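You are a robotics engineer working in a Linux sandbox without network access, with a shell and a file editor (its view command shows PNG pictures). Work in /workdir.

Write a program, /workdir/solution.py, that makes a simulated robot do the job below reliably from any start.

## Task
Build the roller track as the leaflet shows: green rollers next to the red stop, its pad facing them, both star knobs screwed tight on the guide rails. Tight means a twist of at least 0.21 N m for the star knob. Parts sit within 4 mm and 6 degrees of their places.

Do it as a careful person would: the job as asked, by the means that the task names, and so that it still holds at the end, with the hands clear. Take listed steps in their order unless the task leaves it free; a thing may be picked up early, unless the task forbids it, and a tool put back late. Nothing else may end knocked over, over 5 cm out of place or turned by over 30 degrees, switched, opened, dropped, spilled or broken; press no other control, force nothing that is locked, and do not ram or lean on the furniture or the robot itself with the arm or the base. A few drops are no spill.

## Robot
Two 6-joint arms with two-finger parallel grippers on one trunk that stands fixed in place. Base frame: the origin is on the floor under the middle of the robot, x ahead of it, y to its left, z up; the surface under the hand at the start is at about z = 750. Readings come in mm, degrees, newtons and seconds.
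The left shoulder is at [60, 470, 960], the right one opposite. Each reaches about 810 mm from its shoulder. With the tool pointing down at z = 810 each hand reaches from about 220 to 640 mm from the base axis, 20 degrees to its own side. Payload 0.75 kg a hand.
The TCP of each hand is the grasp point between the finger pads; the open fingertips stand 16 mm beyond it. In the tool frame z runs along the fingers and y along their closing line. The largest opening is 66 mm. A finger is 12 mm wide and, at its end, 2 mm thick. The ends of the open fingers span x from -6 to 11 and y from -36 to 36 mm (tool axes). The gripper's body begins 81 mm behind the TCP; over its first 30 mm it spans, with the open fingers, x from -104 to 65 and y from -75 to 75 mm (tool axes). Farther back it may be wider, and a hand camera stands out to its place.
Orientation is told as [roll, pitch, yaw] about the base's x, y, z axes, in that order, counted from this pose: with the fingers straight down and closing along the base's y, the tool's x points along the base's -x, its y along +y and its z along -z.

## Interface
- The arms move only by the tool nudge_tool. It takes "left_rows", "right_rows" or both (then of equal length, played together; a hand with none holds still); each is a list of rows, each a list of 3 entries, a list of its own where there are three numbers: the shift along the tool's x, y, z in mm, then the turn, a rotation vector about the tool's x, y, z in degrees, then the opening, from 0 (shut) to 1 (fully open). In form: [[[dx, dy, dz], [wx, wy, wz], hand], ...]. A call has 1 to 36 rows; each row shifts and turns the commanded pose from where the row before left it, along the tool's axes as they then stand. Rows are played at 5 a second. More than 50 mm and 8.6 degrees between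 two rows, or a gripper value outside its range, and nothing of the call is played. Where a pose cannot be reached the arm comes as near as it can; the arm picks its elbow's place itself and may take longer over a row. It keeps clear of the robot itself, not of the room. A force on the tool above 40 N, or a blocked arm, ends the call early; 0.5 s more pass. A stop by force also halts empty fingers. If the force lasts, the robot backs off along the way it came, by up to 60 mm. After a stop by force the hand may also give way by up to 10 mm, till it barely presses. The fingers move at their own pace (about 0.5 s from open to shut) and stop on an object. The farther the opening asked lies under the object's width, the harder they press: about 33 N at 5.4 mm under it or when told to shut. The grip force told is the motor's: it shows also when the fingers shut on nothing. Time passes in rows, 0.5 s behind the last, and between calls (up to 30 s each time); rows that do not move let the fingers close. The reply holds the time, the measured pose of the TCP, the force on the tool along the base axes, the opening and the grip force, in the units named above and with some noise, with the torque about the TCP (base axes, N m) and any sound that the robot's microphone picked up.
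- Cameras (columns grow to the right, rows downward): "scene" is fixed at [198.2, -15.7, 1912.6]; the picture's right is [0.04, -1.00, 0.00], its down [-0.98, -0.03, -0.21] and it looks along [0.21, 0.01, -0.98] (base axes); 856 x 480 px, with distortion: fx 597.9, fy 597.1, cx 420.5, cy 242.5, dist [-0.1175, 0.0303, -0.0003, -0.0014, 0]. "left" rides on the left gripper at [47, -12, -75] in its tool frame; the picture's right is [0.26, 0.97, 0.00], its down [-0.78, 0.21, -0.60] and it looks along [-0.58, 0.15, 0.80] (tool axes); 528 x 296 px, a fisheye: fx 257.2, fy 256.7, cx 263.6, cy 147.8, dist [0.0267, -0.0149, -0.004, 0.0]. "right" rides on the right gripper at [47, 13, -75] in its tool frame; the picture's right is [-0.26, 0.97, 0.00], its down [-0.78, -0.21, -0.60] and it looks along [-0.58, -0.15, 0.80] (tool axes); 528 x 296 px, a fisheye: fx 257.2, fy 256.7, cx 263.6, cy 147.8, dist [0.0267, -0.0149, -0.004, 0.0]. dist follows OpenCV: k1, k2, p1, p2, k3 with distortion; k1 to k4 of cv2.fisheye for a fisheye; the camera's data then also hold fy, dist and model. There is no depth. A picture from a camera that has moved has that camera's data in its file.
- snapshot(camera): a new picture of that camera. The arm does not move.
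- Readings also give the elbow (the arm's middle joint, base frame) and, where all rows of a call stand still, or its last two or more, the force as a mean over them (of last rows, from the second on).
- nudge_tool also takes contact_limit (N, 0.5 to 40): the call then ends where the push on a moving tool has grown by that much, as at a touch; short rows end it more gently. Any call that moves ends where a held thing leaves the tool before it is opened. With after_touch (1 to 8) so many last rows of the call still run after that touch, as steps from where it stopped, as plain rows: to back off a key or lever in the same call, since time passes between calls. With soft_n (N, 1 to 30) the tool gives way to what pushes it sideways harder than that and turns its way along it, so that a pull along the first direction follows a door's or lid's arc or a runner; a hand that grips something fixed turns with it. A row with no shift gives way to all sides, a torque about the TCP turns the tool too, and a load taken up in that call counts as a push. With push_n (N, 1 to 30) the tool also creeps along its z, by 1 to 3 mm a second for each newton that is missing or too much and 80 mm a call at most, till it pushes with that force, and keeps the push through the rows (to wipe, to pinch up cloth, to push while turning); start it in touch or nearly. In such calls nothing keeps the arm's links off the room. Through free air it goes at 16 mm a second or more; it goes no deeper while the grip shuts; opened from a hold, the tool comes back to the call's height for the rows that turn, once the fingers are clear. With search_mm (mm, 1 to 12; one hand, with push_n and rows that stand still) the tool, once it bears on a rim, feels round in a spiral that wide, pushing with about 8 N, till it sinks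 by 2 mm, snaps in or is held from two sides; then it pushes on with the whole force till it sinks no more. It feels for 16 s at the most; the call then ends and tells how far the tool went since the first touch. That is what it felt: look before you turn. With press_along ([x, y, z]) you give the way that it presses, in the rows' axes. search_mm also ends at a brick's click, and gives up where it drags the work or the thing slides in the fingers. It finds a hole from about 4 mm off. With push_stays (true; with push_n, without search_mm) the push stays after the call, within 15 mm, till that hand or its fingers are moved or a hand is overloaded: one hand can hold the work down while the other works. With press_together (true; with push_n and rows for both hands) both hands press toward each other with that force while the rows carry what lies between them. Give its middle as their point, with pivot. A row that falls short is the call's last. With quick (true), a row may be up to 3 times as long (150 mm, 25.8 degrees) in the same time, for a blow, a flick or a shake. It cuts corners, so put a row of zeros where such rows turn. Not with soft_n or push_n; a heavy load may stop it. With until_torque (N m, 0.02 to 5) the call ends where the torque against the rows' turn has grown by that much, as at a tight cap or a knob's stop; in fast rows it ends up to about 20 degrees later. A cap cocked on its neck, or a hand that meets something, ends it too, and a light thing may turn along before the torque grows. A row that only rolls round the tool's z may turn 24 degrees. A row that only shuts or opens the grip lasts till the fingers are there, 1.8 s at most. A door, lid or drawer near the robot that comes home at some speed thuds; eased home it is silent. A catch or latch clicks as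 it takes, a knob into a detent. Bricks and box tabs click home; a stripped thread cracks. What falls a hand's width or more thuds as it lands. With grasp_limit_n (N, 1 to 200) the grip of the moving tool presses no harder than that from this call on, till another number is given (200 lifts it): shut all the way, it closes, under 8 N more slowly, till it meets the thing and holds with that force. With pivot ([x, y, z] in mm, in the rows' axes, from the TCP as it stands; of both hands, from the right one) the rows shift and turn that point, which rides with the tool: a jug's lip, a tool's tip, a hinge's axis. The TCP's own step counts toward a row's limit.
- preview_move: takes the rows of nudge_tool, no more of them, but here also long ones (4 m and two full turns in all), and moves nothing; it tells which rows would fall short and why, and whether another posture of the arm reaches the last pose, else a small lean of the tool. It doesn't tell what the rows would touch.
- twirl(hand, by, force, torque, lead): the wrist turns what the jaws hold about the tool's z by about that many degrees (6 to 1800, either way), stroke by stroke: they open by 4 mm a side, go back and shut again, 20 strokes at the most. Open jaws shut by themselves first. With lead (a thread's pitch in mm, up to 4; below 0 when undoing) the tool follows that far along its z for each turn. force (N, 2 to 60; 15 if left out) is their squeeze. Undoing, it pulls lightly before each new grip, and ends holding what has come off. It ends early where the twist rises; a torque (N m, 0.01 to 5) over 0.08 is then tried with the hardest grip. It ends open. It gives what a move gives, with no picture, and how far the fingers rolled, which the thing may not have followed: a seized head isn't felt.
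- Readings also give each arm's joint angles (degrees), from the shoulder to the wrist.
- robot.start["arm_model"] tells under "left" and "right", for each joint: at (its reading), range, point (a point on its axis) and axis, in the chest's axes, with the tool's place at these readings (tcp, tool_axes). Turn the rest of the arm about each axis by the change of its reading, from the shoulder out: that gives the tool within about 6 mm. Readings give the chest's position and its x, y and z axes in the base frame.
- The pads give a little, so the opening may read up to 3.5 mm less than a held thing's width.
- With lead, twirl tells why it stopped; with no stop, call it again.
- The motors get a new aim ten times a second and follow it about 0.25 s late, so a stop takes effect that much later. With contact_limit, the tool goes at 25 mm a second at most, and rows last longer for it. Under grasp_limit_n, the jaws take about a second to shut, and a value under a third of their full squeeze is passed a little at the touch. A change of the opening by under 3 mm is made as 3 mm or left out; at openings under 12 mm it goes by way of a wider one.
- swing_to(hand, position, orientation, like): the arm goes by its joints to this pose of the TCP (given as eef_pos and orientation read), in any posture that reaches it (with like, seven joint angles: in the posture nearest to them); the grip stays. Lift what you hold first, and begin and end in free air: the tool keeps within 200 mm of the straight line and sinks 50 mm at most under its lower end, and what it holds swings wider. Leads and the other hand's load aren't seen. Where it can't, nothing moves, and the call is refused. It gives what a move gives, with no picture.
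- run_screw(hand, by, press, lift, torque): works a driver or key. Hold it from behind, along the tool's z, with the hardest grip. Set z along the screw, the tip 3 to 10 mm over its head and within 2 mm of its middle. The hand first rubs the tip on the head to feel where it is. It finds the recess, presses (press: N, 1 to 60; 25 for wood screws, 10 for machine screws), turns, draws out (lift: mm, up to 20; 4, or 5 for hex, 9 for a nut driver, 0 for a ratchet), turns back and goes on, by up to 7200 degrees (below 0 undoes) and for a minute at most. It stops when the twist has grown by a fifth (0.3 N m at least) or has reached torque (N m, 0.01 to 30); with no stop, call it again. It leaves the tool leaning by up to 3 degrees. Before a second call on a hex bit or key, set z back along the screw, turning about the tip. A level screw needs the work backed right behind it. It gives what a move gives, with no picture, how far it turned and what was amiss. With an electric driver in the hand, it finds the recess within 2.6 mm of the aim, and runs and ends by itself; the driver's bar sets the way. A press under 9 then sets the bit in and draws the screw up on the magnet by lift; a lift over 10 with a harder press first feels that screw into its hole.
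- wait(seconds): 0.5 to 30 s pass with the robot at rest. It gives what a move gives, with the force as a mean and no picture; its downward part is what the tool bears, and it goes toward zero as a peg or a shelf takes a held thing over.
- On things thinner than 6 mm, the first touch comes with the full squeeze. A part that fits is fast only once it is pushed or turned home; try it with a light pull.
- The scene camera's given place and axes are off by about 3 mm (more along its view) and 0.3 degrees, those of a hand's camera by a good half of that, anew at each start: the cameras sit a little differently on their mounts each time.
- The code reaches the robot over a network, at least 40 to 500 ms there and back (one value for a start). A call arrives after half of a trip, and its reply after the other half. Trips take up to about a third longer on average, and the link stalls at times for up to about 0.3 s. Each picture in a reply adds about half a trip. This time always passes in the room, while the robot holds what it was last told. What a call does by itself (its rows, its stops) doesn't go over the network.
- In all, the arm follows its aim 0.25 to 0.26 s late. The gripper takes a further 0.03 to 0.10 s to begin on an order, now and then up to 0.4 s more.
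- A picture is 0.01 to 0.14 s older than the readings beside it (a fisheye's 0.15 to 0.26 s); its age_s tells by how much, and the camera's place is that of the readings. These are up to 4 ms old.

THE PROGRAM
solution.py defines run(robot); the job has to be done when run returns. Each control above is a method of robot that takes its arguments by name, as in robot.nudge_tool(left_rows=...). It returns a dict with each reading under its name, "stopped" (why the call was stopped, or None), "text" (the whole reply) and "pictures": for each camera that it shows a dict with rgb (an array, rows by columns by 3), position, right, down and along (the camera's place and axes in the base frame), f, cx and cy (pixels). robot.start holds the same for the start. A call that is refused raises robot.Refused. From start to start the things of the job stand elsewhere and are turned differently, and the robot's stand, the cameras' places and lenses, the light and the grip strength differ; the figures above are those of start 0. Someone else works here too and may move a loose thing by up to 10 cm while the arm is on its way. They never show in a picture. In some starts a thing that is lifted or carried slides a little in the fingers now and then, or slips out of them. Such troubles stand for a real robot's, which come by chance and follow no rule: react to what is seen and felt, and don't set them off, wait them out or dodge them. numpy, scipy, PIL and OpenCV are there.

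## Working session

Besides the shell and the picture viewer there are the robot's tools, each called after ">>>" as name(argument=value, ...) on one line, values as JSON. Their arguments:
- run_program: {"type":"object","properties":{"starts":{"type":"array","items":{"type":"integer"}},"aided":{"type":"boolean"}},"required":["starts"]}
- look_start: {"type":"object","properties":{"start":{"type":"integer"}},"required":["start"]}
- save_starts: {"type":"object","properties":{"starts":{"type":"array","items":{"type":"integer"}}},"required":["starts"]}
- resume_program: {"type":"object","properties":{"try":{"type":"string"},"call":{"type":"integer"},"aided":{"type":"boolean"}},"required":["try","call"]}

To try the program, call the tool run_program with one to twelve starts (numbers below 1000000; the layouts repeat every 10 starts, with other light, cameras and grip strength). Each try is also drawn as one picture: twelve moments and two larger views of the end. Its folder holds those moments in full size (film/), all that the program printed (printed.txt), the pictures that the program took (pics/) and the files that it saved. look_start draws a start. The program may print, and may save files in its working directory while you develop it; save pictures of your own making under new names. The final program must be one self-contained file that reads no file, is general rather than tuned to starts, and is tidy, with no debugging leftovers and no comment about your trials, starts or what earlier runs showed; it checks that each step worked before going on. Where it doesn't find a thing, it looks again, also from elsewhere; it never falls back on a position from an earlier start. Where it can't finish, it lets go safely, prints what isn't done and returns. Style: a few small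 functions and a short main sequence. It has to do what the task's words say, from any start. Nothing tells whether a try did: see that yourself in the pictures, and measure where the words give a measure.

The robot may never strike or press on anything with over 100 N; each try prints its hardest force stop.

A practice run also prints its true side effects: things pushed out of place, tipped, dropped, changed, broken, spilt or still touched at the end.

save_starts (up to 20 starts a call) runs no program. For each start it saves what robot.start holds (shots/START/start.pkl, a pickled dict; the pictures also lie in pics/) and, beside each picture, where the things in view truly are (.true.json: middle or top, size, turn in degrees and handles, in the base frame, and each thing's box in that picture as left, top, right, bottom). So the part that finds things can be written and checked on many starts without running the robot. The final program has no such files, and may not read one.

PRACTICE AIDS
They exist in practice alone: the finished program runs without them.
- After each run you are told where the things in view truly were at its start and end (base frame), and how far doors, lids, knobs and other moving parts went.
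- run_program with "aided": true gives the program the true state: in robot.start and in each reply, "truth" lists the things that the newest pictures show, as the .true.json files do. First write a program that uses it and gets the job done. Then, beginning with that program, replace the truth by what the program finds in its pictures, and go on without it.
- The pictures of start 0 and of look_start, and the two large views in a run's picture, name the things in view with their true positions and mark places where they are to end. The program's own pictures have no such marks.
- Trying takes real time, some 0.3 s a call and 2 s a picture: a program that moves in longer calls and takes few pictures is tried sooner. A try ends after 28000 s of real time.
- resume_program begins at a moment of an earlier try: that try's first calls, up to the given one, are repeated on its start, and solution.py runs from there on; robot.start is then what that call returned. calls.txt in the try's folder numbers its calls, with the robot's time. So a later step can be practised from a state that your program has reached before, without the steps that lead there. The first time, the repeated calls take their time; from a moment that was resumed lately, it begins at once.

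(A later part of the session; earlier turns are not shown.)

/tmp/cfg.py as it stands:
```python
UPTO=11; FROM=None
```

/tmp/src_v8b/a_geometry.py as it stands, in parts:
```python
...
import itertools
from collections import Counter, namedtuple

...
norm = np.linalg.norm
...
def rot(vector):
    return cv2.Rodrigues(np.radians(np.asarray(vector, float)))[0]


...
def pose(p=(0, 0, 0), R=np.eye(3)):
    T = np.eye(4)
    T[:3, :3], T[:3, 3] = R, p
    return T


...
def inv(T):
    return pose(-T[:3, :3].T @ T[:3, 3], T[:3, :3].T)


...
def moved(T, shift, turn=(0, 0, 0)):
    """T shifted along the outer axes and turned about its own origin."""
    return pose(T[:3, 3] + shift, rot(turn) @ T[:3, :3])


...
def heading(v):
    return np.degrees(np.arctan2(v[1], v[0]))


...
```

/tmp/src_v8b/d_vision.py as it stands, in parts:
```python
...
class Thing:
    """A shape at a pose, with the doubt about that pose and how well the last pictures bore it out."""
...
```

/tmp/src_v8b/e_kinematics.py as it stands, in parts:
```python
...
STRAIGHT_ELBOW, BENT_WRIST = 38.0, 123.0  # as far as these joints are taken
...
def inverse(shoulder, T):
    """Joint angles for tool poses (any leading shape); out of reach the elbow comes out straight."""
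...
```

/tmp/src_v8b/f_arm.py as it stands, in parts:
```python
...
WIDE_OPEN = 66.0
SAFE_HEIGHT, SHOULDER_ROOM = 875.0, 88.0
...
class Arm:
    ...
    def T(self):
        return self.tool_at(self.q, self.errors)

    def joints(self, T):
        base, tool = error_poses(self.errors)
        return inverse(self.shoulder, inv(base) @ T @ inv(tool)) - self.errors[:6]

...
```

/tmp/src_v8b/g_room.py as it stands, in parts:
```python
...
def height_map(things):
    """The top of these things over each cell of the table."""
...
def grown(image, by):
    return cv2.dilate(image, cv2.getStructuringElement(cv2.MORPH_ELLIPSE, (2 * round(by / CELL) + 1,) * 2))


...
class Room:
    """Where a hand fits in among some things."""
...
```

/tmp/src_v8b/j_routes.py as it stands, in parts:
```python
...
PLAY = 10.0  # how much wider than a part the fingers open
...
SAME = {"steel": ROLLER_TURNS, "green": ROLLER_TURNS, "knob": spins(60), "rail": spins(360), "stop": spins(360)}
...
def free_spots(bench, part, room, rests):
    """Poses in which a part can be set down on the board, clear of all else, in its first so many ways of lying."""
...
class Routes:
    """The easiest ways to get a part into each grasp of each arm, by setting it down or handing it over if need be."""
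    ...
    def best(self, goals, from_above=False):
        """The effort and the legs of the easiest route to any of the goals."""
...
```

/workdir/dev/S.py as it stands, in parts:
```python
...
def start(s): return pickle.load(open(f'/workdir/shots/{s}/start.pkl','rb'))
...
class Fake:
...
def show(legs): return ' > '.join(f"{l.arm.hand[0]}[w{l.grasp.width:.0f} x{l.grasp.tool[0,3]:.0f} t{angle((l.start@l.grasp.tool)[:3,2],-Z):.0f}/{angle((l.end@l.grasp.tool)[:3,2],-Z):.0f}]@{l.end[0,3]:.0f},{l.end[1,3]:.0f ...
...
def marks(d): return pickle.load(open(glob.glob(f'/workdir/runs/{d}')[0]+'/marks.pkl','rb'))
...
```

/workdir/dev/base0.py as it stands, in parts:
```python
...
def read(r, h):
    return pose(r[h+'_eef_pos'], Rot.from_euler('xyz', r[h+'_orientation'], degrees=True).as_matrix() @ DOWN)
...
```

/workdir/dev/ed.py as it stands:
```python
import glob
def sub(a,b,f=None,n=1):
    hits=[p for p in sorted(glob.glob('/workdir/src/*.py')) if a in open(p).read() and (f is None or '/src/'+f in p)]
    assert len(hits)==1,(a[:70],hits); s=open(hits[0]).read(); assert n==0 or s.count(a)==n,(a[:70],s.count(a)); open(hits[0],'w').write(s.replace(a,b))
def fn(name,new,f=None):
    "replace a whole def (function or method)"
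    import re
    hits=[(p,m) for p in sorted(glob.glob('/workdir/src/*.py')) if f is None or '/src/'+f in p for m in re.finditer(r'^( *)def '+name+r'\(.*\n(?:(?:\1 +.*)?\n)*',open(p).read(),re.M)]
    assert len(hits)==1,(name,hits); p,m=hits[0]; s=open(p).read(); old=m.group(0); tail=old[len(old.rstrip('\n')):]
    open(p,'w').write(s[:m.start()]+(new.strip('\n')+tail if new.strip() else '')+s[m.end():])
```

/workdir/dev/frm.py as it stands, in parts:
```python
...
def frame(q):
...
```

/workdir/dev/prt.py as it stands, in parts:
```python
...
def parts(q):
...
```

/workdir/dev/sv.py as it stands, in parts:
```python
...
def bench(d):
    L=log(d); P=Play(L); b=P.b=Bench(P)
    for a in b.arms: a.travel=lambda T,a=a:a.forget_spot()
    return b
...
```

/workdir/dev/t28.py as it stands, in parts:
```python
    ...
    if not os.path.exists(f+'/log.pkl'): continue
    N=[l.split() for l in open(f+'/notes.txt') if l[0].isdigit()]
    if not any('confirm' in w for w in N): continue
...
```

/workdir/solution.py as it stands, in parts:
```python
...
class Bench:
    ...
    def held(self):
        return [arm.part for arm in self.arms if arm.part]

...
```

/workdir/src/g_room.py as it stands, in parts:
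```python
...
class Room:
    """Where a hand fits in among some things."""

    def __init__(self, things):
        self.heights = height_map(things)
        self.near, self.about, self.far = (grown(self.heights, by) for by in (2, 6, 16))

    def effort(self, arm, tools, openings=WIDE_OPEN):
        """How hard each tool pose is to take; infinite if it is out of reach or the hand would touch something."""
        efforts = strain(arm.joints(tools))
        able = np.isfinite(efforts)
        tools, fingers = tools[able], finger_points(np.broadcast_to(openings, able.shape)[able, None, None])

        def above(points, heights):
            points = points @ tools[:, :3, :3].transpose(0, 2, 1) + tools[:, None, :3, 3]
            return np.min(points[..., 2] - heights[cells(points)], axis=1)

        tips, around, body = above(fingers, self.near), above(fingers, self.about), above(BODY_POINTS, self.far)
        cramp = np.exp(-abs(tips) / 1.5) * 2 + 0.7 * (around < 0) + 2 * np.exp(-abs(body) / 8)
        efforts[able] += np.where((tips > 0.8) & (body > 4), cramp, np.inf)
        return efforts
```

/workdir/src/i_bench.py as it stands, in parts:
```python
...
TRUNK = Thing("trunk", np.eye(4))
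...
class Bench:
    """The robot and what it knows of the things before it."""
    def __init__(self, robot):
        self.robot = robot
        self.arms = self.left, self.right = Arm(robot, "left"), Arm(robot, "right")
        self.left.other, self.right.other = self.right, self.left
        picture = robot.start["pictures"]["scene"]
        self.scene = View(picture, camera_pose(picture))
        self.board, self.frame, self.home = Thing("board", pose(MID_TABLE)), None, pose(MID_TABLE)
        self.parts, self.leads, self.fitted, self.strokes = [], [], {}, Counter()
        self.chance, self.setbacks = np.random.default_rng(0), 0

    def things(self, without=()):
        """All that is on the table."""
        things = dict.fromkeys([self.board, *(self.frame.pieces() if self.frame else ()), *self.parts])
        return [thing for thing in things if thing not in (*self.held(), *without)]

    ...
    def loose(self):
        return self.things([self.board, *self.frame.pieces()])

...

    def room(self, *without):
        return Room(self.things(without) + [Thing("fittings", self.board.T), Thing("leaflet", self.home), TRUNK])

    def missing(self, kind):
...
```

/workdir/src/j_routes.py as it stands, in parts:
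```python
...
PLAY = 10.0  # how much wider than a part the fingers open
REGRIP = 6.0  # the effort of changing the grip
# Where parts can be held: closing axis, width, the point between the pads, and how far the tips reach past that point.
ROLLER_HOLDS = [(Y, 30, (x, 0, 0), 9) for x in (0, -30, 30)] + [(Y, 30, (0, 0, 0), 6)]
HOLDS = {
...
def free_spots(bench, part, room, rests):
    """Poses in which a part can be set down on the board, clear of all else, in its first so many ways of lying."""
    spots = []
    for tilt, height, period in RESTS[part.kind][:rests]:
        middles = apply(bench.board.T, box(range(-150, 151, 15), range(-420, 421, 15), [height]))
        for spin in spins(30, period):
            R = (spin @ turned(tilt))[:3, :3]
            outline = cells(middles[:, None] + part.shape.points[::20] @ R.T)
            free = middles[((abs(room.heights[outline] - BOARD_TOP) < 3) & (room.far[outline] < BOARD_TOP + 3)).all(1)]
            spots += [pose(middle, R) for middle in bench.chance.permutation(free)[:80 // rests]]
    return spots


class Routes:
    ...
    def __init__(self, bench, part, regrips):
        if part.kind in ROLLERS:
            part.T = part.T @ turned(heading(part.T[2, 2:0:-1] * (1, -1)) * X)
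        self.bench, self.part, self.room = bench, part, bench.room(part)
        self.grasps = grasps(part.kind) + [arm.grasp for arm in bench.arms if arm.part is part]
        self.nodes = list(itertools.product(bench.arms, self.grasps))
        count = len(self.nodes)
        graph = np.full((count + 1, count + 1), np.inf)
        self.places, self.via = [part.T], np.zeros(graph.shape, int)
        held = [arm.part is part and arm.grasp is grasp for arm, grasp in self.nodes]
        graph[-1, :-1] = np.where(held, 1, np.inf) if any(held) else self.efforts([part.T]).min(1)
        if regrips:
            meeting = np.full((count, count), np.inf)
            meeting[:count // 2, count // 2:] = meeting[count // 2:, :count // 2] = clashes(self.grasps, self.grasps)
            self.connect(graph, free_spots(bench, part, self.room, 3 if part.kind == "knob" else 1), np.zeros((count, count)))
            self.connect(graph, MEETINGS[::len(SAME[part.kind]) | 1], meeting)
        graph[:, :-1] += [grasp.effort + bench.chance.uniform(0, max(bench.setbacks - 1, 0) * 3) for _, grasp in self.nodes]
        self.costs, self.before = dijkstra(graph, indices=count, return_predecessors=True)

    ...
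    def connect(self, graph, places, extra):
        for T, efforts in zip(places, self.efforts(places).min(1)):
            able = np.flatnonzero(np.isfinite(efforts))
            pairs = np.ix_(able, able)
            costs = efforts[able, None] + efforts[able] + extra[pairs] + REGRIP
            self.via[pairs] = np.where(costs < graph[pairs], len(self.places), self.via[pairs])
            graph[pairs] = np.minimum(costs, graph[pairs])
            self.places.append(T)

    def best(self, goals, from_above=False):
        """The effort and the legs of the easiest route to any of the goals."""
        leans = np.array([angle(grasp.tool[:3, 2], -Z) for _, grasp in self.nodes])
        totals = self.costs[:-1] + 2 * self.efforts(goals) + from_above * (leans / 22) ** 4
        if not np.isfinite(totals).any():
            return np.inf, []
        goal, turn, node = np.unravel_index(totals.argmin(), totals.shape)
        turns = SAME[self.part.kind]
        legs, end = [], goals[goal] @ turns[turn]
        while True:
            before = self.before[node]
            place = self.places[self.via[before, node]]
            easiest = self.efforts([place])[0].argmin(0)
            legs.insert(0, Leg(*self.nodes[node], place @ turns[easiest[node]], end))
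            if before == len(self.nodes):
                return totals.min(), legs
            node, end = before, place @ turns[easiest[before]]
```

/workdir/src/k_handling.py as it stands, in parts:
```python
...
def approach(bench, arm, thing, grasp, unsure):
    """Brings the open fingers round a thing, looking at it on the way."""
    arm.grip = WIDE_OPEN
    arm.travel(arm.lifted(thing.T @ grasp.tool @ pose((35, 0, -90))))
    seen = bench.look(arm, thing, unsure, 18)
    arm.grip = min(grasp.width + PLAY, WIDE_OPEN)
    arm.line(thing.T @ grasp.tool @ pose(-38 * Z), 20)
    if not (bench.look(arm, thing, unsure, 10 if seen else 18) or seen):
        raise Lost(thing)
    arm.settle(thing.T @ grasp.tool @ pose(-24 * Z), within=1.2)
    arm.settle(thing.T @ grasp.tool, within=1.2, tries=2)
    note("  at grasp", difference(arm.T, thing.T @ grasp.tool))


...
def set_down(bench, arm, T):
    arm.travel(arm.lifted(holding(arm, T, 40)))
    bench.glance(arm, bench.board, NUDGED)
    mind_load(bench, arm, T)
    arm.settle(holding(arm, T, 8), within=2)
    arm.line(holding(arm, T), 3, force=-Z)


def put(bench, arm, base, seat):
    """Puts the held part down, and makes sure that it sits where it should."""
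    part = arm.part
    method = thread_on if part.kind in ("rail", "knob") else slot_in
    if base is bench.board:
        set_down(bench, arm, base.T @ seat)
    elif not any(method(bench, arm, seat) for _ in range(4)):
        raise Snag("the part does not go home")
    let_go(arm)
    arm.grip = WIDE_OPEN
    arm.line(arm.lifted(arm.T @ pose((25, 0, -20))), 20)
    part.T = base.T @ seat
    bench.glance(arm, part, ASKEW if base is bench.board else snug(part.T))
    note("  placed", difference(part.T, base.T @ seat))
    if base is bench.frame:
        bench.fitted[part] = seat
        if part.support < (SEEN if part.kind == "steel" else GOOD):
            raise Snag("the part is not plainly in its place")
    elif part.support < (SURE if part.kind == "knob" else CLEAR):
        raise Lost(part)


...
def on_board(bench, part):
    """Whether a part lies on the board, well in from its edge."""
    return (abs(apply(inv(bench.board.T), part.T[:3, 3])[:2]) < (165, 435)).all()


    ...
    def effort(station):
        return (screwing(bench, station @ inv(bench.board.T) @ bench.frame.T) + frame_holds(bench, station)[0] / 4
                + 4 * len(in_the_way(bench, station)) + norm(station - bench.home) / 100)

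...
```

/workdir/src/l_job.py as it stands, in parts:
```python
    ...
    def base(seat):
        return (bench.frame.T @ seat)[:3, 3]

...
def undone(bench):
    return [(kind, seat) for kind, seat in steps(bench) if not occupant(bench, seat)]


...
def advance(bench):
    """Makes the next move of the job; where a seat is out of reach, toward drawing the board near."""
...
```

```bash
cd /workdir/dev; cat >> S.py <<'E'
def state(d,call,M=None):
    m=(M or marks(d))[call]
    b=Bench(Fake(dict(m['reply'],pictures=m['pics']))); b.scene.T=m['scene']
    b.board,b.frame=Thing('board',m['board']),Thing('frame',m['frame']); b.parts=[Thing(*p) for p in m['parts']]; b.frame.riders=b.fitted={b.parts[i]:s for i,s in m['fitted']}; b.home=m['home']
    for a,e in zip(b.arms,m['arms']): a.__dict__.update(e)
    return b
E
./py <<'E'
M=marks('026_start141')
b=state('026_start141',170,M)
kind,seat=undone(b)[0]
p=min(b.loose(),key=lambda p:norm(p.T[:2,3]-(400,110)))
R=Routes(b,p,True); e,legs=R.best([b.frame.T@seat]); print(e,show(legs))
l=legs[-1]; print(l.start, p.T, b.right.joints(l.start@l.grasp.tool), STRAIGHT_ELBOW, b.right.joints(l.end@l.grasp.tool))
for dy in range(-30,11,5):
    print(dy,[round(float(R.room.effort(b.right,(moved(l.start,(dx,dy,0))@l.grasp.tool)[None],40)[0]),1) for dx in range(-9,10,3)])
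S=free_spots(b,p,R.room,1)
print(len(S),sorted({(round(T[1,3]),round(T[0,3]),round(heading(T[:,0]))) for T in S if -200<T[1,3]<200}))
E
```

```text
16.833190818183297 l[w30 x-3 t18/15]@401,110 > r[w30 x5 t31/30]@511,-98
[[ -0.     0.98  -0.17 400.75]
 [ -1.    -0.     0.   109.99]
 [  0.     0.17   0.98 776.81]
 [  0.     0.     0.     1.  ]] [[ -0.02   1.     0.   401.55]
 [ -1.    -0.02   0.   108.02]
 [  0.     0.     1.   776.31]
 [  0.     0.     0.     1.  ]] [ 58.1   58.79  52.45  12.16  37.45 -41.03] 38.0 [ 49.54  45.19  73.27 -34.33  48.52  79.15]
-30 [1.8, 3.3, inf, inf, inf, inf, inf]
-25 [1.9, 2.7, 3.5, inf, inf, inf, inf]
-20 [2.0, 2.8, 3.6, inf, inf, inf, inf]
-15 [2.1, 2.9, 3.7, inf, inf, inf, inf]
-10 [2.2, 3.1, 3.8, 3.9, inf, inf, inf]
-5 [2.4, 2.5, 4.0, 4.1, inf, inf, inf]
0 [2.6, 2.7, 4.3, 4.4, inf, inf, inf]
5 [2.9, 3.0, 3.2, 4.8, inf, inf, inf]
10 [3.3, 3.4, 3.6, 5.3, inf, inf, inf]
98 [(-174, 687, 120), (-159, 642, 90), (-159, 657, 60), (-159, 657, 90), (-159, 672, 60), (-159, 672, 90), (-159, 672, 120), (-159, 687, 90), (-159, 687, 120), (-159, 702, 90), (-144, 657, 60), (-144, 657, 90), (-144, 672, 60), (-144, 672, 90), (-144, 672, 120), (-144, 687, 90), (-144, 687, 120), (-144, 702, 90), (-129, 657, 60), (-129, 657, 90), (-129, 672, 60), (-129, 672, 90), (-129, 672, 120), (-129, 687, 90), (-129, 687, 120), (-129, 702, 90), (-114, 656, 90), (-114, 671, 60), (-114, 671, 90), (-114, 686, 90), (-114, 686, 120), (-114, 701, 90), (-99, 656, 90), (-99, 671, 60), (-99, 671, 90), (-99, 686, 90), (-99, 686, 120), (-99, 701, 90), (-84, 656, 90), (-84, 671, 60), (-84, 671, 90), (-84, 686, 90), (-84, 686, 120), (-84, 701, 90), (-69, 656, 90), (-69, 671, 60), (-69, 671, 90), (-69, 686, 90), (-69, 686, 120), (-69, 701, 90), (-54, 671, 60), (-54, 671, 90), (-54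, 686, 90), (-54, 686, 120), (-54, 701, 90), (-39, 671, 60), (-39, 671, 90), (-39, 686, 60), (-39, 686, 90), (-39, 686, 120), (-39, 701, 90), (-24, 671, 90), (-24, 686, 60), (-24, 686, 90), (-24, 701, 90), (-9, 671, 90), (-9, 686, 60), (-9, 686, 90), (-9, 701, 90), (6, 671, 90), (6, 686, 60), (6, 686, 90), (6, 701, 90), (21, 671, 90), (21, 686, 60), (21, 686, 90), (21, 701, 90), (36, 686, 60), (36, 686, 90), (36, 701, 90), (51, 686, 60), (51, 686, 90), (51, 701, 90), (66, 686, 90), (66, 701, 90), (81, 686, 90), (81, 701, 90), (95, 401, 90), (96, 686, 90), (96, 701, 90), (110, 401, 90), (111, 686, 90), (111, 701, 90), (125, 401, 90), (126, 686, 90), (126, 701, 90), (140, 401, 90), (141, 701, 90)]
```

```bash
cd /workdir/dev; echo "hand-overs:"; grep -E " leg .* 990\.\]$" ../runs/0{19,20,21,24,26}_*/notes.txt | sed 's#../runs/##; s#/notes.txt##' | cut -c1-100; echo; echo "legs per run:"; for f in ../runs/0{19,20,21,24,26}_*/notes.txt; do echo -n "$(echo $f | cut -d/ -f3 | cut -c10-):$(grep -c ' leg ' $f) "; done; echo; python3 - <<'E'
import glob,re
for f in sorted(glob.glob('/workdir/runs/0[12]*/notes.txt')):
    if f.split('/')[3][:3]<'019': continue
    n=[]
    for l in open(f):
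        if ' leg ' in l:
            a,b=[[float(x) for x in g.split()] for g in re.findall(r'\[([^\]]*)\]',l)]
            if sum((x-y)**2 for x,y in zip(a,b))<40**2: n.append(l.split()[3])
    if n: print(f.split('/')[3],n)
E
```

```text
hand-overs:
019_start79:186 leg right stop 20 [ 535. -455. 792.] [400. 0. 990.]
019_start84:300 leg right stop 60 [ 570. -518. 764.] [400. 0. 990.]
019_start84:336 leg left stop 60 [ 304. -129. 777.] [400. 0. 990.]
019_start84:354 leg left stop 60 [318. -39. 776.] [400. 0. 990.]
020_start104:221 leg right stop 60 [ 572. -515. 763.] [400. 0. 990.]
020_start104:237 leg right stop 60 [ 521. -531. 765.] [400. 0. 990.]
020_start104:272 leg left stop 60 [ 319. -107. 777.] [400. 0. 990.]
020_start82:175 leg right stop 60 [ 538. -474. 762.] [400. 0. 990.]
020_start82:188 leg left stop 12 [400. 0. 990.] [400. 0. 990.]
020_start82:417 leg right knob 33 [ 333. -471. 763.] [400. 0. 990.]
020_start82:463 leg right knob 33 [ 427. -374. 776.] [400. 0. 990.]
020_start82:506 leg right knob 17.20 [ 427. -357. 776.] [400. 0. 990.]
020_start92:180 leg right stop 60 [ 525. -474. 763.] [400. 0. 990.]
020_start92:192 leg left stop 12 [400. 0. 990.] [400. 0. 990.]
020_start92:405 leg right knob 33 [ 319. -470. 763.] [400. 0. 990.]
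020_start92:449 leg right knob 33 [ 310. -360. 776.] [400. 0. 990.]
020_start92:493 leg right knob 30 [ 339. -372. 776.] [400. 0. 990.]
020_start94:231 leg right stop 60 [ 561. -515. 765.] [400. 0. 990.]
020_start94:243 leg left stop 12 [400. 0. 990.] [400. 0. 990.]
021_start112:246 leg right stop 60 [ 520. -479. 762.] [400. 0. 990.]
021_start112:272 leg right stop 60 [ 514. -484. 757.] [400. 0. 990.]
021_start112:296 leg right stop 60 [ 518. -471. 758.] [400. 0. 990.]
021_start112:574 leg right knob 33 [ 315. -473. 765.] [400. 0. 990.]
021_start114:258 leg right stop 60 [ 557. -526. 762.] [400. 0. 990.]
021_start114:294 leg left stop 60 [ 306. -164. 777.] [400. 0. 990.]
024_start122:209 leg right stop 60 [ 527. -482. 761.] [400. 0. 990.]
024_start122:222 leg left stop 12 [400. 0. 990.] [400. 0. 990.]
024_start122:456 leg right knob 33 [ 320. -477. 763.] [400. 0. 990.]
024_start122:498 leg right knob 30 [ 426. -211. 774.] [400. 0. 990.]
024_start124:217 leg right stop 60 [ 563. -516. 765.] [400. 0. 990.]

legs per run:
70:15 71:15 73:15 74:3 75:11 76:12 77:12 78:15 79:15 84:22 87:15 104:20 80:23 81:14 82:23 83:14 85:11 86:11 88:15 89:14 92:22 94:16 97:14 110:14 111:15 112:22 113:15 114:18 115:11 116:12 117:12 118:17 119:14 121:14 123:15 120:13 122:20 124:16 125:11 126:11 127:13 128:15 129:14 130:14 131:15 133:15 138:16 141:26 143:14 145:11 148:16 149:14 209:15 
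019_start87 ['green']
020_start80 ['knob', 'knob']
020_start82 ['stop']
020_start92 ['stop']
020_start94 ['stop']
020_start97 ['stop']
021_start118 ['knob']
023_start110 ['steel']
024_start122 ['stop']
024_start128 ['knob']
024_start138 ['knob']
026_start141 ['steel', 'steel', 'steel', 'steel', 'steel', 'steel', 'steel', 'steel', 'steel', 'steel', 'steel', 'steel']
```

```bash
cd /workdir/dev; cp -r ../src /tmp/src_v9a; grep -n "import" ../src/a_geometry.py; python3 - <<'E'
from ed import *
sub('''    """Where a hand fits in among some things."""

    def __init__(self, things):
        self.heights = height_map(things)
        self.near, self.about, self.far = (grown(self.heights, by) for by in (2, 6, 16))
''','''    """Where a hand fits in among some things, with a margin to spare."""

    def __init__(self, things, margin=0):
        self.heights = height_map(things)
        self.near, self.about, self.far = (grown(self.heights, by + margin) for by in (2, 6, 16))
''')
sub('''    def room(self, *without):
        return Room(self.things(without) + [Thing("fittings", self.board.T), Thing("leaflet", self.home), TRUNK])
''','''    def room(self, *without, margin=0):
        return Room(self.things(without) + [Thing("fittings", self.board.T), Thing("leaflet", self.home), TRUNK], margin)
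''')
sub('''        self.parts, self.leads, self.fitted, self.strokes = [], [], {}, Counter()
''','''        self.parts, self.leads, self.fitted, self.strokes, self.laid_at = [], [], {}, Counter(), defaultdict(list)
''')
sub('from collections import Counter, namedtuple','from collections import Counter, defaultdict, namedtuple')
sub('''    """Poses in which a part can be set down on the board, clear of all else, in its first so many ways of lying."""
    spots = []
''','''    """New poses in which a part can be set down on the board, clear of all else, in its first so many ways of lying."""
    spots, used = [], np.reshape(bench.laid_at[part], (-1, 3))
''')
sub('''range(-420, 421, 15), [height]))
''','''range(-420, 421, 15), [height]))
        middles = middles[(cdist(middles, used) > 25).all(1)]
''')
sub('''        set_down(bench, arm, base.T @ seat)
''','''        set_down(bench, arm, base.T @ seat)
        bench.laid_at[part].append((base.T @ seat)[:3, 3])
''')
fn('efforts','''
    def efforts(self, places, room):
        """How hard it is to hold the part: by place, by the turn that leaves it the same, and by node."""
        if len(places) > 16:
            return np.concatenate([self.efforts(places[k:k + 16], room) for k in range(0, len(places), 16)])
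        tools, widths, _ = map(np.array, zip(*self.grasps))
        tools = (np.reshape(places, (-1, 1, 4, 4)) @ SAME[self.part.kind])[:, :, None] @ tools
        return np.concatenate([room.effort(arm, tools, np.minimum(widths + PLAY, WIDE_OPEN)) for arm in self.bench.arms], axis=2)
''')
sub('self.efforts([part.T]).min(1)','self.efforts([part.T], self.room).min(1)')
sub('''        for T, efforts in zip(places, self.efforts(places).min(1)):''','''        for T, efforts in zip(places, self.efforts(places, self.bench.room(self.part, margin=STRAY)).min(1)):''')
sub('2 * self.efforts(goals)','2 * self.efforts(goals, self.room)')
sub('self.efforts([place])[0]','self.efforts([place], self.room)[0]')
sub('''REGRIP = 6.0  # the effort of changing the grip
''','''REGRIP = 6.0  # the effort of changing the grip
STRAY = 4.0  # how far from its spot a part may come to lie
''')
E
cat > /tmp/plan.py <<'E'
import os,sys,glob
K=int(os.environ['K'])
import S
from S import *
if os.environ.get('OLD'):
    for _f in sorted(glob.glob(os.environ['OLD']+'/[a-z]_*.py')): exec(compile(open(_f).read(),_f,'exec'),S.__dict__)
    from S import *
rng=np.random.default_rng(K)
def fake_carry(b,part,legs,base):
    for k,leg in enumerate(legs):
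        if leg is legs[-1] or leg.end[2,3]<SAFE_HEIGHT: break
    OUT.append(part.kind[:3]+':'+'>'.join(l.arm.hand[0] for l in legs[:k+1])+('' if leg is legs[-1] and base is b.frame else '@%.0f,%.0f'%tuple(leg.end[:2,3])))
    if leg is legs[-1] and base is b.frame: b.fitted[part]=inv(b.frame.T)@leg.end; part.T=leg.end
    else:
        part.T=moved(leg.end,rng.normal(0,2.2,3)*[1,1,0],rng.normal(0,1)*Z)
        if hasattr(b,'laid_at'): b.laid_at[part].append(leg.end[:3,3])
def fake_slide(b,st):
    D=st@inv(b.board.T); OUT.append('slide%.0f,%.0f'%tuple(st[:2,3]))
    for t in [p for p in b.loose() if on_board(b,p)]+[b.board,b.frame]: t.T=D@t.T
def fake_tighten(b,k,seat): b.fitted[k]=seat
S.carry,S.slide_board,S.tighten=fake_carry,fake_slide,fake_tighten
for d in os.environ['RUNS'].split()[K::2]:
    M=marks(d); b=state(d,min(M),M); OUT=[]; t=time.time()
    for _ in range(40):
        if not undone(b): break
        try: advance(b)
        except Snag as x: OUT.append('SNAG'); b.setbacks+=1
    print(d,len(OUT),' '.join(OUT),'%.0fs'%(time.time()-t),flush=True)
E
export RUNS="024_start120 026_start141 024_start122 026_start143 024_start124 026_start145 024_start126 024_start127 026_start148 026_start149 024_start131 024_start133"; ./two /tmp/plan.py | sort
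```

```text
5:import contextlib
6:import copy
7:import functools
8:import itertools
9:from collections import Counter, namedtuple
11:import cv2
12:import numpy as np
13:from scipy.linalg import block_diag, eigh
14:from scipy.ndimage import distance_transform_edt
15:from scipy.sparse.csgraph import dijkstra
16:from scipy.spatial import ConvexHull
17:from scipy.spatial.distance import cdist
18:from scipy.spatial.transform import Rotation
024_start120 13 ste:l ste:l ste:l ste:l gre:l gre:l sto:r kno:r@432,-421 slide382,-140 rai:r rai:r kno:r kno:r 6s
024_start122 13 ste:l ste:l ste:l ste:l gre:l gre:l sto:r>l>r rai:r rai:r@296,-154 rai:l kno:r@295,-4 kno:l kno:r>l 27s
024_start124 16 ste:l ste:l ste:l ste:l gre:l@296,11 gre:r gre:l@296,26 gre:r sto:r>l@326,-4 sto:r kno:r@401,-394 slide382,-160 rai:r rai:r kno:r kno:r 23s
024_start126 12 ste:l ste:l ste:l ste:l gre:l gre:l sto:r slide382,-140 rai:r rai:r kno:r kno:r 2s
024_start127 13 ste:l ste:l ste:l ste:l gre:l gre:l sto:r kno:r@387,-427 slide382,-140 rai:r rai:r kno:r kno:r 4s
024_start131 15 ste:l@394,83 ste:l>r ste:l@394,83 ste:r ste:l ste:l gre:l gre:l sto:r@394,38 sto:l slide440,-140 rai:r rai:r kno:r kno:r 18s
024_start133 16 ste:l@393,-18 ste:r ste:l@393,27 ste:r ste:l ste:l@422,222 ste:l gre:l gre:l sto:r@393,12 sto:l slide438,-160 rai:r rai:r kno:r kno:r 24s
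026_start141 15 ste:l@401,125 ste:r ste:l@401,125 ste:r ste:l ste:l gre:l gre:l sto:r@401,35 sto:l slide446,-140 rai:r rai:r kno:r kno:r 16s
026_start143 16 ste:l@406,-1 ste:r ste:l@406,14 ste:r ste:l ste:l@421,209 ste:l gre:l gre:l sto:r@406,14 sto:l slide451,-120 rai:r rai:r kno:r kno:r 23s
026_start145 12 ste:l ste:l ste:l ste:l gre:l gre:l sto:r slide382,-140 rai:r rai:r kno:r kno:r 3s
026_start148 15 ste:l ste:l ste:l ste:l gre:l gre:l sto:r@291,-10 sto:l kno:r@397,-384 slide382,-160 rai:r rai:r kno:r kno:r@354,-535 kno:r 24s
026_start149 15 ste:l ste:l ste:l ste:l gre:l gre:l sto:r@292,130 sto:l kno:r@398,-425 kno:r@338,-440 slide382,-60 rai:r rai:r kno:r kno:r 13s
```

```bash
cd /workdir/dev; export RUNS="024_start120 026_start141 024_start122 026_start143 024_start124 026_start145 024_start126 024_start127 026_start148 026_start149 024_start131 024_start133"; OLD=/tmp/src_v9a ./two /tmp/plan.py | sort
```

```text
024_start120 13 ste:l ste:l ste:l ste:l gre:l gre:l sto:r kno:r@432,-421 slide382,-140 rai:r rai:r kno:r kno:r 4s
024_start122 13 ste:l ste:l ste:l ste:l gre:l gre:l sto:r>l>r rai:r rai:r@296,-139 rai:l kno:r@295,-4 kno:l kno:r>l 27s
024_start124 16 ste:l ste:l ste:l ste:l gre:l@296,11 gre:r gre:l@296,26 gre:r sto:r>l@326,-4 sto:r kno:r@401,-394 slide382,-160 rai:r rai:r kno:r kno:r 22s
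024_start126 12 ste:l ste:l ste:l ste:l gre:l gre:l sto:r slide382,-140 rai:r rai:r kno:r kno:r 2s
024_start127 13 ste:l ste:l ste:l ste:l gre:l gre:l sto:r kno:r@387,-427 slide382,-140 rai:r rai:r kno:r kno:r 5s
024_start131 19 ste:l@394,83 ste:l@394,83 ste:r ste:l@394,83 ste:l@394,83 ste:l@394,83 ste:l@394,83 ste:r ste:l ste:l gre:l gre:l sto:r@394,53 sto:l slide440,-140 rai:r rai:r kno:r kno:r 24s
024_start133 16 ste:l@393,42 ste:r ste:l@393,42 ste:r ste:l ste:l@422,222 ste:l gre:l gre:l sto:r@393,12 sto:l slide438,-160 rai:r rai:r kno:r kno:r 21s
026_start141 15 ste:l@401,110 ste:r ste:l@401,110 ste:r ste:l ste:l gre:l gre:l sto:r@401,35 sto:l slide446,-140 rai:r rai:r kno:r kno:r 13s
026_start143 16 ste:l@406,59 ste:r ste:l@406,14 ste:r ste:l ste:l@421,209 ste:l gre:l gre:l sto:r@406,14 sto:l slide451,-120 rai:r rai:r kno:r kno:r 23s
026_start145 12 ste:l ste:l ste:l ste:l gre:l gre:l sto:r slide382,-140 rai:r rai:r kno:r kno:r 3s
026_start148 15 ste:l ste:l ste:l ste:l gre:l gre:l sto:r@291,-10 sto:l kno:r@397,-384 slide382,-160 rai:r rai:r kno:r kno:r@354,-550 kno:r 22s
026_start149 15 ste:l ste:l ste:l ste:l gre:l gre:l sto:r@292,130 sto:l kno:r@398,-425 kno:r@338,-440 slide382,-60 rai:r rai:r kno:r kno:r 12s
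```

```bash
cd /workdir/dev; cat > /tmp/nospots.py <<'E'

_fs=free_spots
def free_spots(bench,part,room,rests): return _fs(bench,part,room,rests) if bench.held() else []
E
./go 2 - /tmp/nospots.py; tail -c 300 /tmp/cfg.py; grep -c "_fs" ../solution.py
```

```text
UPTO=2; FROM=None
2
```

>>> run_program(starts=[151,153], aided=true)

```text
start 151: the program ran to its end; ended at 355 s after 131 calls; force stops 0; side effects: none; picture: runs/027_start151/film.png
truly, at the start (base frame, mm): blue track frame middle [521.0, 4.0, 803.0], turned 81.0 degrees; steel roller middle [465.0, 244.0, 777.0], turned -90.0 degrees; steel roller middle [471.0, 571.0, 765.0], turned -114.0 degrees; steel roller middle [625.0, 245.0, 777.0], turned -90.0 degrees; steel roller middle [549.0, 491.0, 765.0], turned -53.0 degrees; green brake roller middle [465.0, 309.0, 777.0], turned -90.0 degrees; green brake roller middle [625.0, 310.0, 777.0], turned -90.0 degrees; red end stop middle [628.0, -478.0, 780.0], turned -95.0 degrees; yellow guide rail middle [545.0, -256.0, 772.0], turned -180.0 degrees; yellow guide rail middle [545.0, -322.0, 772.0], turned -180.0 degrees; star knob middle [460.0, -373.0, 775.0], turned 1.0 degrees; star knob middle [485.0, -446.0, 775.0], turned 0.0 degrees; roller track board middle [545.0, -20.0, 762.0], turned -90.0 degrees
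truly, at the end (base frame, mm): blue track frame middle [521.0, 4.0, 803.0], turned 81.0 degrees; steel roller middle [496.0, -144.0, 805.0], turned 81.0 degrees; steel roller middle [471.0, 571.0, 765.0], turned -114.0 degrees; steel roller middle [504.0, -93.0, 805.0], turned 81.0 degrees; steel roller middle [549.0, 491.0, 765.0], turned -53.0 degrees; green brake roller middle [465.0, 309.0, 777.0], turned -90.0 degrees; green brake roller middle [625.0, 309.0, 777.0], turned -90.0 degrees; red end stop middle [628.0, -478.0, 780.0], turned -95.0 degrees; yellow guide rail middle [545.0, -256.0, 772.0], turned -180.0 degrees; yellow guide rail middle [545.0, -322.0, 772.0], turned -180.0 degrees; star knob middle [460.0, -373.0, 775.0], turned 1.0 degrees; star knob middle [485.0, -446.0, 775.0], turned 0.0 degrees
Looking again after a snag: right hand out of reach, approached as far as the arm can

start 153: the program ran to its end; ended at 432 s after 187 calls; force stops 0; side effects: none; picture: runs/027_start153/film.png
truly, at the start (base frame, mm): blue track frame middle [561.0, 34.0, 803.0], turned 79.0 degrees; steel roller middle [465.0, 294.0, 777.0], turned -90.0 degrees; steel roller middle [504.0, 477.0, 777.0], turned -89.0 degrees; steel roller middle [625.0, 294.0, 777.0], turned -90.0 degrees; steel roller middle [694.0, 469.0, 777.0], turned 3.0 degrees; green brake roller middle [465.0, 359.0, 777.0], turned -90.0 degrees; green brake roller middle [625.0, 359.0, 777.0], turned -90.0 degrees; red end stop middle [700.0, -321.0, 792.0], turned -89.0 degrees; yellow guide rail middle [545.0, -206.0, 772.0], turned -180.0 degrees; yellow guide rail middle [545.0, -272.0, 772.0], turned -180.0 degrees; star knob middle [432.0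, -392.0, 775.0], turned 126.0 degrees; star knob middle [493.0, -330.0, 775.0], turned 3.0 degrees; roller track board middle [545.0, 30.0, 762.0], turned -90.0 degrees
truly, at the end (base frame, mm): blue track frame middle [561.0, 34.0, 803.0], turned 79.0 degrees; steel roller middle [534.0, -114.0, 805.0], turned 79.0 degrees; steel roller middle [504.0, 477.0, 777.0], turned -89.0 degrees; steel roller middle [544.0, -62.0, 805.0], turned 79.0 degrees; steel roller middle [694.0, 469.0, 777.0], turned 3.0 degrees; green brake roller middle [465.0, 359.0, 777.0], turned -90.0 degrees; green brake roller middle [625.0, 359.0, 777.0], turned -90.0 degrees; red end stop middle [700.0, -321.0, 792.0], turned -89.0 degrees; yellow guide rail middle [545.0, -206.0, 772.0], turned -180.0 degrees; yellow guide rail middle [545.0, -272.0, 772.0], turned -180.0 degrees; star knob middle [432.0, -392.0, 775.0], turned 126.0 degrees; star knob middle [493.0, -330.0, 775.0], turned 3.0 degrees
Looking again after a snag: right hand out of reach, approached as far as the arm can
Looking again after a snag: right hand out of reach, approached as far as the arm can
```

```bash
cd /workdir/dev; for s in 151 153; do grep -vE "slip\?|again|MARK|confirm|seated" ../runs/027_start$s/notes.txt | cut -c1-120 | head -64; echo; done
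```

```text
30 survey 0.86 0.82
30 []
30 choose steel inf 0
30 choose steel 33.82 2
30 leg left steel 30 [460. 242. 777.] [400. 0. 990.]
33   look steel [ 0.4 -0.3 0.6 0. -0.3 0.1] 0.87 65 arm [-0.5 -0.1 -0.7]
35   look steel [ 0.2 -0.1 -0. -0. -0.2 0.1] 0.81 55 arm [-0.1 -0. -0.3]
38   at grasp [-1.5 1.8 -1.9 0.4 0.1 -0. ]
39   closed 28.90 30
42 leg right steel 30 [400. 0. 990.] [ 492. -147. 804.]
43 SNAG right hand out of reach, approached as far as the arm can
54 leg left steel 30 [400. 0. 990.] [390. 127. 777.]
56   load [-0.6 0. -0.7 -0. 0.4 0.1] 0.82 213
56   look board [-0. -0. 0. 0. 0. 0.] 0.41 2 arm [-0. 0. -0.2]
64   look steel [-2.2 0.1 0. 0.2 0.1 -0.1] 0.83 66 arm [-0. -0. -0.1]
64   placed [-2.9 0.5 0.1 0.2 0.1 -0.3]
64 choose steel 9.91 1
64 leg right steel 30 [387. 127. 777.] [ 493. -147. 805.]
67   look steel [-0.3 1.1 -0.5 -0.7 0.1 -0.1] 0.74 77 arm [ 0.2 -0.1 -0. ]
69   look steel [-0.6 -1.1 1. 0. -0. -0.1] 0.77 145 arm [0. 0. 0.7]
75   at grasp [ 0.5 -0.5 -0. -0.1 0. -0.4]
76   closed 29.00 30
79   load [ 0.1 0. -0.3 -0.2 -0.2 -0.4] 0.76 207
79   look frame [-1.1 -0.2 0. 0. 0. 0.2] 0.83 271 arm [ 0.1 0.1 -0.2]
82   load [ 0.1 -0.1 0. 0.1 0.1 0.1] 0.67 206
82   look frame [-0.1 0. 0. 0. -0. -0. ] 0.82 220 arm [ 0.1 0. -0.2]
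83   hover [ 0.1 0.3 0.2 0. 0.1 -0.1]
84   down [-0.6 -0.5 0.2 0.1 -0.3 -0. ]
89   look steel [ 0. -0.1 -0. 0. 0. -0. ] 0.60 68 arm [-0.2 0.1 0.1]
89   placed [-0.7 -0.2 0.1 -0. 0. -0. ]
89 choose steel inf 0
89 choose steel 34.61 2
89 leg left steel 30 [620. 242. 777.] [400. 0. 990.]
92   look steel [-0.4 -0.3 0.5 -0. 1. 0.2] 0.85 78 arm [-0.2 0.1 -0.3]
94   look steel [ 0.4 -0.2 -0.1 -0. 0.3 -0.2] 0.68 87 arm [ 0.1 -0.1 -0.2]
96   at grasp [ 0.4 -0. 1.1 -0.2 0.2 -0.3]
97   closed 28.90 30
101 leg right steel 30 [400. 0. 990.] [500. -95. 805.]
103   look steel [ 2.4 0.6 0.1 -0.5 0.1 -0.9] 0.75 38 arm [-0.1 -0. -0.2]
105   look steel [ 0.3 -0.5 0.1 0.1 0.1 -0.1] 0.60 54 arm [-0. 0. 0.]
107   at grasp [ 0.5 -0.2 -0.6 -0.1 0.1 0. ]
108   closed 29.00 30
116   load [ 0.8 -0.1 -0.1 -0. -1.6 0. ] 0.75 175
116   look frame [-0.2 -0.5 0.1 0. -0. -0.1] 0.79 632 arm [-0. 0.1 -0.4]
119   load [ 0.3 -0. -0.1 0.1 -0.4 -0.1] 0.74 177
119   look frame [-0.3 -0.2 0. 0. 0. 0. ] 0.85 438 arm [ 0.1 0.2 -0.2]
124   hover [ 0.2 0.8 1. 0.3 -0. -0.2]
125   down [-0.7 0. 0. 0.2 -0.1 0.1]
130   look steel [-0.9 0.3 0. 0. 0. -0.1] 0.64 38 arm [ 0. -0.2 0. ]
130   placed [-1.4 -0.2 0.1 -0. 0. -0.1]
130 UNDONE ['steel', 'steel', 'green', 'green', 'stop', 'rail', 'rail', 'knob', 'knob']
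131 END 355.00

30 survey 0.87 0.80
30 []
30 choose steel inf 0
30 choose steel 34.82 2
30 leg left steel 30 [475. 291. 777.] [400. 0. 990.]
33   look steel [-0.2 0.3 0.4 -0. 0.5 0.1] 0.83 63 arm [ 0. 0. -0.2]
35   look steel [-0.8 -0. 0.1 -0. 0.1 0.3] 0.78 55 arm [-0.1 0.4 0.7]
40   at grasp [ 0.3 -0.2 0.2 0. -0.3 -0.1]
41   closed 28.90 30
44 leg right steel 30 [400. 0. 990.] [ 542. -117. 804.]
45 SNAG right hand out of reach, approached as far as the arm can
56 leg left steel 30 [400. 0. 990.] [436. 221. 777.]
58   load [ 1.9 0.2 -0.1 -0.2 -0. 0.3] 0.76 209
58   look board [-1.2 1.9 0. 0. 0. 0.1] 0.77 43 arm [ 0. -0.2 -0.4]
66   look steel [ 0.9 -3.2 0.7 -0.2 0.3 -0.2] 0.80 66 arm [-0.1 0.2 -0.1]
66   placed [ 1. -3.1 0.7 -0.2 0.3 -0.2]
66 choose steel inf 0
66 choose steel 32.92 2
66 leg left steel 30 [435. 219. 778.] [400. 0. 990.]
68   look steel [ 0.2 -0.5 0.6 -0.2 0.3 0.4] 0.84 71 arm [-0. -0. -0.]
70   look steel [-0.1 1. 0.1 -0.4 0.5 -0.7] 0.63 90 arm [0. 0.1 1.1]
76   at grasp [-0.2 1.5 -1.5 -0. -0.1 -0.1]
77   closed 28.90 30
81 leg right steel 30 [400. 0. 990.] [ 541. -117. 805.]
83   look steel [ 1.4 1.8 0.2 -0.2 0. 0.3] 0.79 38 arm [-0. -0.1 -0.3]
85   look steel [ 0.8 -0.8 0.5 -2.5 0.2 -0.8] 0.67 66 arm [ 0. 0.1 -0.2]
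89   at grasp [ 0.5 0.1 0.1 -0.2 0.1 0.1]
90   closed 28.90 30
98   load [ 1.4 -0.3 -2.2 0.1 0.9 -0.4] 0.79 177
98   look frame [-0.8 0.6 0. 0. -0. 0.2] 0.78 512 arm [ 0.1 -0. -0. ]
101   load [ 0.1 -0.2 -0. 0.1 0.1 -0.3] 0.70 177
101   look frame [ 0.1 0.3 0. 0. 0. -0.1] 0.82 418 arm [-0.1 -0.2 -0.1]
106   hover [-1. -0.5 -1.3 0.1 0.3 -0.3]
107   down [ 2.7 1. 7.1 0.2 -0.4 0.3]
112   look steel [-0.6 0.4 0.1 0. 0. -0.1] 0.50 37 arm [ 0. -0.2 0. ]
112   placed [-1. 0.7 0.1 -0. 0. -0.2]
112 choose steel inf 0
112 choose steel 37.23 2
112 leg left steel 30 [635. 291. 777.] [400. 0. 990.]
115   look steel [-0.9 0.3 -0.6 -0.1 0.7 0.4] 0.82 63 arm [-0. -0.1 -0.7]
117   look steel [-0.2 -0.1 0. 0. -1. -0. ] 0.65 55 arm [-0.1 -0. 0.2]
119   at grasp [-0.3 -0.8 -0.8 0. 0. 0.1]
120   closed 28.90 30
123 leg right steel 30 [400. 0. 990.] [551. -67. 804.]
124 SNAG right hand out of reach, approached as far as the arm can
135 leg left steel 30 [400. 0. 990.] [436. 220. 777.]
137   load [ 1.3 0.2 0.4 -0.1 -0.2 0.1] 0.76 210
137   look board [-1.2 1.6 0. 0. 0. 0. ] 0.70 43 arm [ 0.1 -0.2 -0.1]
145   look steel [ 1.8 0.4 0.6 -0.1 0. 0. ] 0.81 66 arm [-0.1 -0. -0.1]
145   placed [ 1.8 0.4 0.6 -0.1 0. 0. ]
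145 choose steel inf 0
145 choose steel 35.05 2
145 leg left steel 30 [436. 222. 777.] [400. 0. 990.]
147   look steel [ 0.3 -0.3 0.4 0.1 -0.3 0.3] 0.83 77 arm [-0. -0.1 -0.2]
149   look steel [-0.3 0.9 0.1 -0.6 0.9 -0.8] 0.55 78 arm [0.1 0.1 1.2]
152   at grasp [-0.6 2.1 -1.6 0.5 0.2 0.1]
153   closed 28.90 30
157 leg right steel 30 [400. 0. 990.] [552. -66. 804.]
159   look steel [ 0.9 1.4 0.2 -0.3 -0. 0.7] 0.80 44 arm [-0. -0.1 -0.3]
161   look steel [ 0.8 -0.3 0.2 -1.8 0.1 -0.6] 0.69 75 arm [-0. 0.1 -0.1]
165   at grasp [-0.1 0.5 -1.5 0. -0.2 0. ]
166   closed 28.90 30
174   load [ 0.1 -0.2 -0.7 0.1 0.9 -0.1] 0.77 179
174   look frame [-0.9 0.7 0.1 -0. 0. 0.1] 0.78 568 arm [ 0.1 -0. -0.3]
```

```bash
cd /workdir/dev; cat ../src/e_kinematics.py; grep -c "out of reach" ../runs/0{19,20,21,24,26}_*/notes.txt | grep -v ":0"; ./py <<'E'
for d,i in (('027_start151',43),('027_start153',45),('027_start153',124)):
    L=log(d); n,k,r=L[i]; prev=[x for n_,k_,x in L[:i] if 'right_eef_pos' in x][-1]
    T=rd(prev,'right'); sh=np.array([60,-470,960.]); qs=[]
    for s,w,g in k['right_rows']:
        T=T@pose(s,rot(np.array(w,float))); qs.append(inverse(sh,T))
    print(d,len(qs)); print(np.array(qs)[::3].round()); print(np.array(qs)[-1].round(), r['right_joint angles'], [l for l in r['text'].split('\n') if 'reach' in l])
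print([j['range'] for j in L[0][2]['arm_model']['right']['joints']] if 'joints' in L[0][2]['arm_model']['right'] else L[0][2]['arm_model']['right'])
E
```

```text
# ---------------------------------------------------------------- kinematics

UPPER_ARM, UPPER_BEND, FOREARM, HAND_LENGTH = 305.94, 11.31, 300.0, 200.0
STRAIGHT_ELBOW, BENT_WRIST = 38.0, 123.0  # as far as these joints are taken


def about(axis, angles):
    K, a = np.cross(np.eye(3), axis), np.radians(angles)[..., None, None]
    return np.eye(3) + np.sin(a) * K + (1 - np.cos(a)) * (K @ K)


def joint_frames(shoulder, q):
    """A point and the axis of each joint, and the tool's pose."""
    base = rot(q[0] * Z)
    fore = base @ rot((q[1] + q[2]) * Y)
    rolled = fore @ rot(q[3] * Z)
    tool = rolled @ rot(q[4] * Y) @ rot(q[5] * Z)
    elbow = shoulder + UPPER_ARM * (base @ rot((q[1] + UPPER_BEND) * Y))[:, 2]
    wrist = elbow + FOREARM * fore[:, 2]
    return (np.array([shoulder, shoulder, elbow, wrist, wrist, wrist]),
            np.array([Z, base[:, 1], base[:, 1], fore[:, 2], rolled[:, 1], tool[:, 2]]),
            pose(wrist + HAND_LENGTH * tool[:, 2], tool))


def forward(shoulder, q):
    return joint_frames(shoulder, q)[2]


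def inverse(shoulder, T):
    """Joint angles for tool poses (any leading shape); out of reach the elbow comes out straight."""
    wrist = T[..., :3, 3] - HAND_LENGTH * T[..., :3, 2] - shoulder
    d = norm(wrist, axis=-1)
    turn, dip = np.degrees(np.arctan2(wrist[..., 1], wrist[..., 0])), np.degrees(np.arccos(wrist[..., 2] / d))
    a, b = (np.degrees(np.arccos(np.clip((near ** 2 + d * d - far ** 2) / (2 * near * d), -1, 1)))
            for near, far in ((UPPER_ARM, FOREARM), (FOREARM, UPPER_ARM)))
    M = about(Y, -dip - b) @ about(Z, -turn) @ T[..., :3, :3]
    hand = np.degrees([np.arctan2(M[..., 1, 2], M[..., 0, 2]), np.arccos(np.clip(M[..., 2, 2], -1, 1)),
                       np.arctan2(M[..., 2, 1], -M[..., 2, 0])])
    return np.stack([turn, dip - a - UPPER_BEND, a + b + UPPER_BEND, *hand], -1)


../runs/019_start74/notes.txt:23
027_start151 19
[[-20. -48. 128.  -2.  98.   4.]
 [ 13. -48. 131.  -9.  93.  18.]
 [ 42. -41. 129. -17.  82.  33.]
 [ 58. -29. 125. -25.  70.  50.]
 [ 66. -15. 116. -34.  60.  66.]
 [ 72.  -2. 104. -42.  53.  82.]
 [ 74.   8.  94. -48.  51.  93.]]
[ 74.   8.  94. -48.  51.  93.] [71.0, 5.0, 0.0, 99.6, -46.2, 52.0, 90.0] ['right hand out of reach, approached as far as the arm can: row 18 (row 18: the arm would meet the other arm; short by 21.0 mm and 3.0 degrees)']
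027_start153 15
[[ 13. -45. 126.  -3.  97.   7.]
 [ 45. -37. 125. -14.  83.  30.]
 [ 60. -24. 120. -24.  71.  50.]
 [ 68. -11. 112. -33.  61.  69.]
 [ 73.   3. 100. -43.  55.  88.]]
[ 74.   7.  95. -46.  53.  94.] [69.1, 5.3, 0.0, 98.4, -44.6, 55.5, 91.3] ['right hand out of reach, approached as far as the arm can: row 14 (row 14: the arm would meet the other arm; short by 9.0 mm and 2.0 degrees)']
027_start153 15
[[ 12. -45. 127.  -3.  96.   6.]
 [ 45. -37. 126. -14.  83.  29.]
 [ 60. -25. 121. -24.  70.  49.]
 [ 68. -11. 112. -33.  61.  69.]
 [ 73.   2. 100. -43.  55.  88.]]
[ 74.   7.  95. -46.  53.  94.] [69.3, 5.4, 0.0, 98.2, -44.3, 55.8, 90.9] ['right hand out of reach, approached as far as the arm can: row 14 (row 14: the arm would meet the other arm; short by 11.0 mm and 2.0 degrees)']
{'at': [53.93, 25.48, 0.0, 67.55, 0.05, 88.03, 53.6], 'range': [[-175.0, 175.0], [-104.0, 70.0], [0.0, 0.0], [2.0, 178.0], [-175.0, 175.0], [-105.0, 126.0], [-175.0, 175.0]], 'point': [[60.0, -470.0, -48.0], [60.0, -470.0, 0.0], [60.0, -470.0, 0.0], [167.6, -322.2, 245.2], [285.2, -160.8, 234.7], [344.0, -80.1, 229.4], [342.8, -81.6, 124.7]], 'axis': [[0.0, 0.0, 1.0], [-0.8083, 0.5888, 0.0], [0.0, 0.0, 0.0], [-0.8083, 0.5888, 0.0], [0.588, 0.8071, -0.0528], [-0.8082, 0.5889, 0.0008], [-0.0115, -0.0144, -0.9998]], 'slides': [False, False, False, False, False, False, False], 'tcp': [341.8, -83.0, 29.7], 'tool_axes': [[-0.9999, -0.0048, 0.0108], [-0.0049, 0.9999, -0.0143], [-0.0107, -0.0144, -0.9998]]}
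```

```bash
cd /workdir/dev; python3 - <<'E'
from ed import *
sub('thing.T @ grasp.tool @ pose((35, 0, -90))','thing.T @ grasp.tool @ pose((0 if thing is arm.other.part else 35, 0, -90))')
E
./go 11; cp -r ../src /tmp/src_v9b
```

```text
(no output)
```

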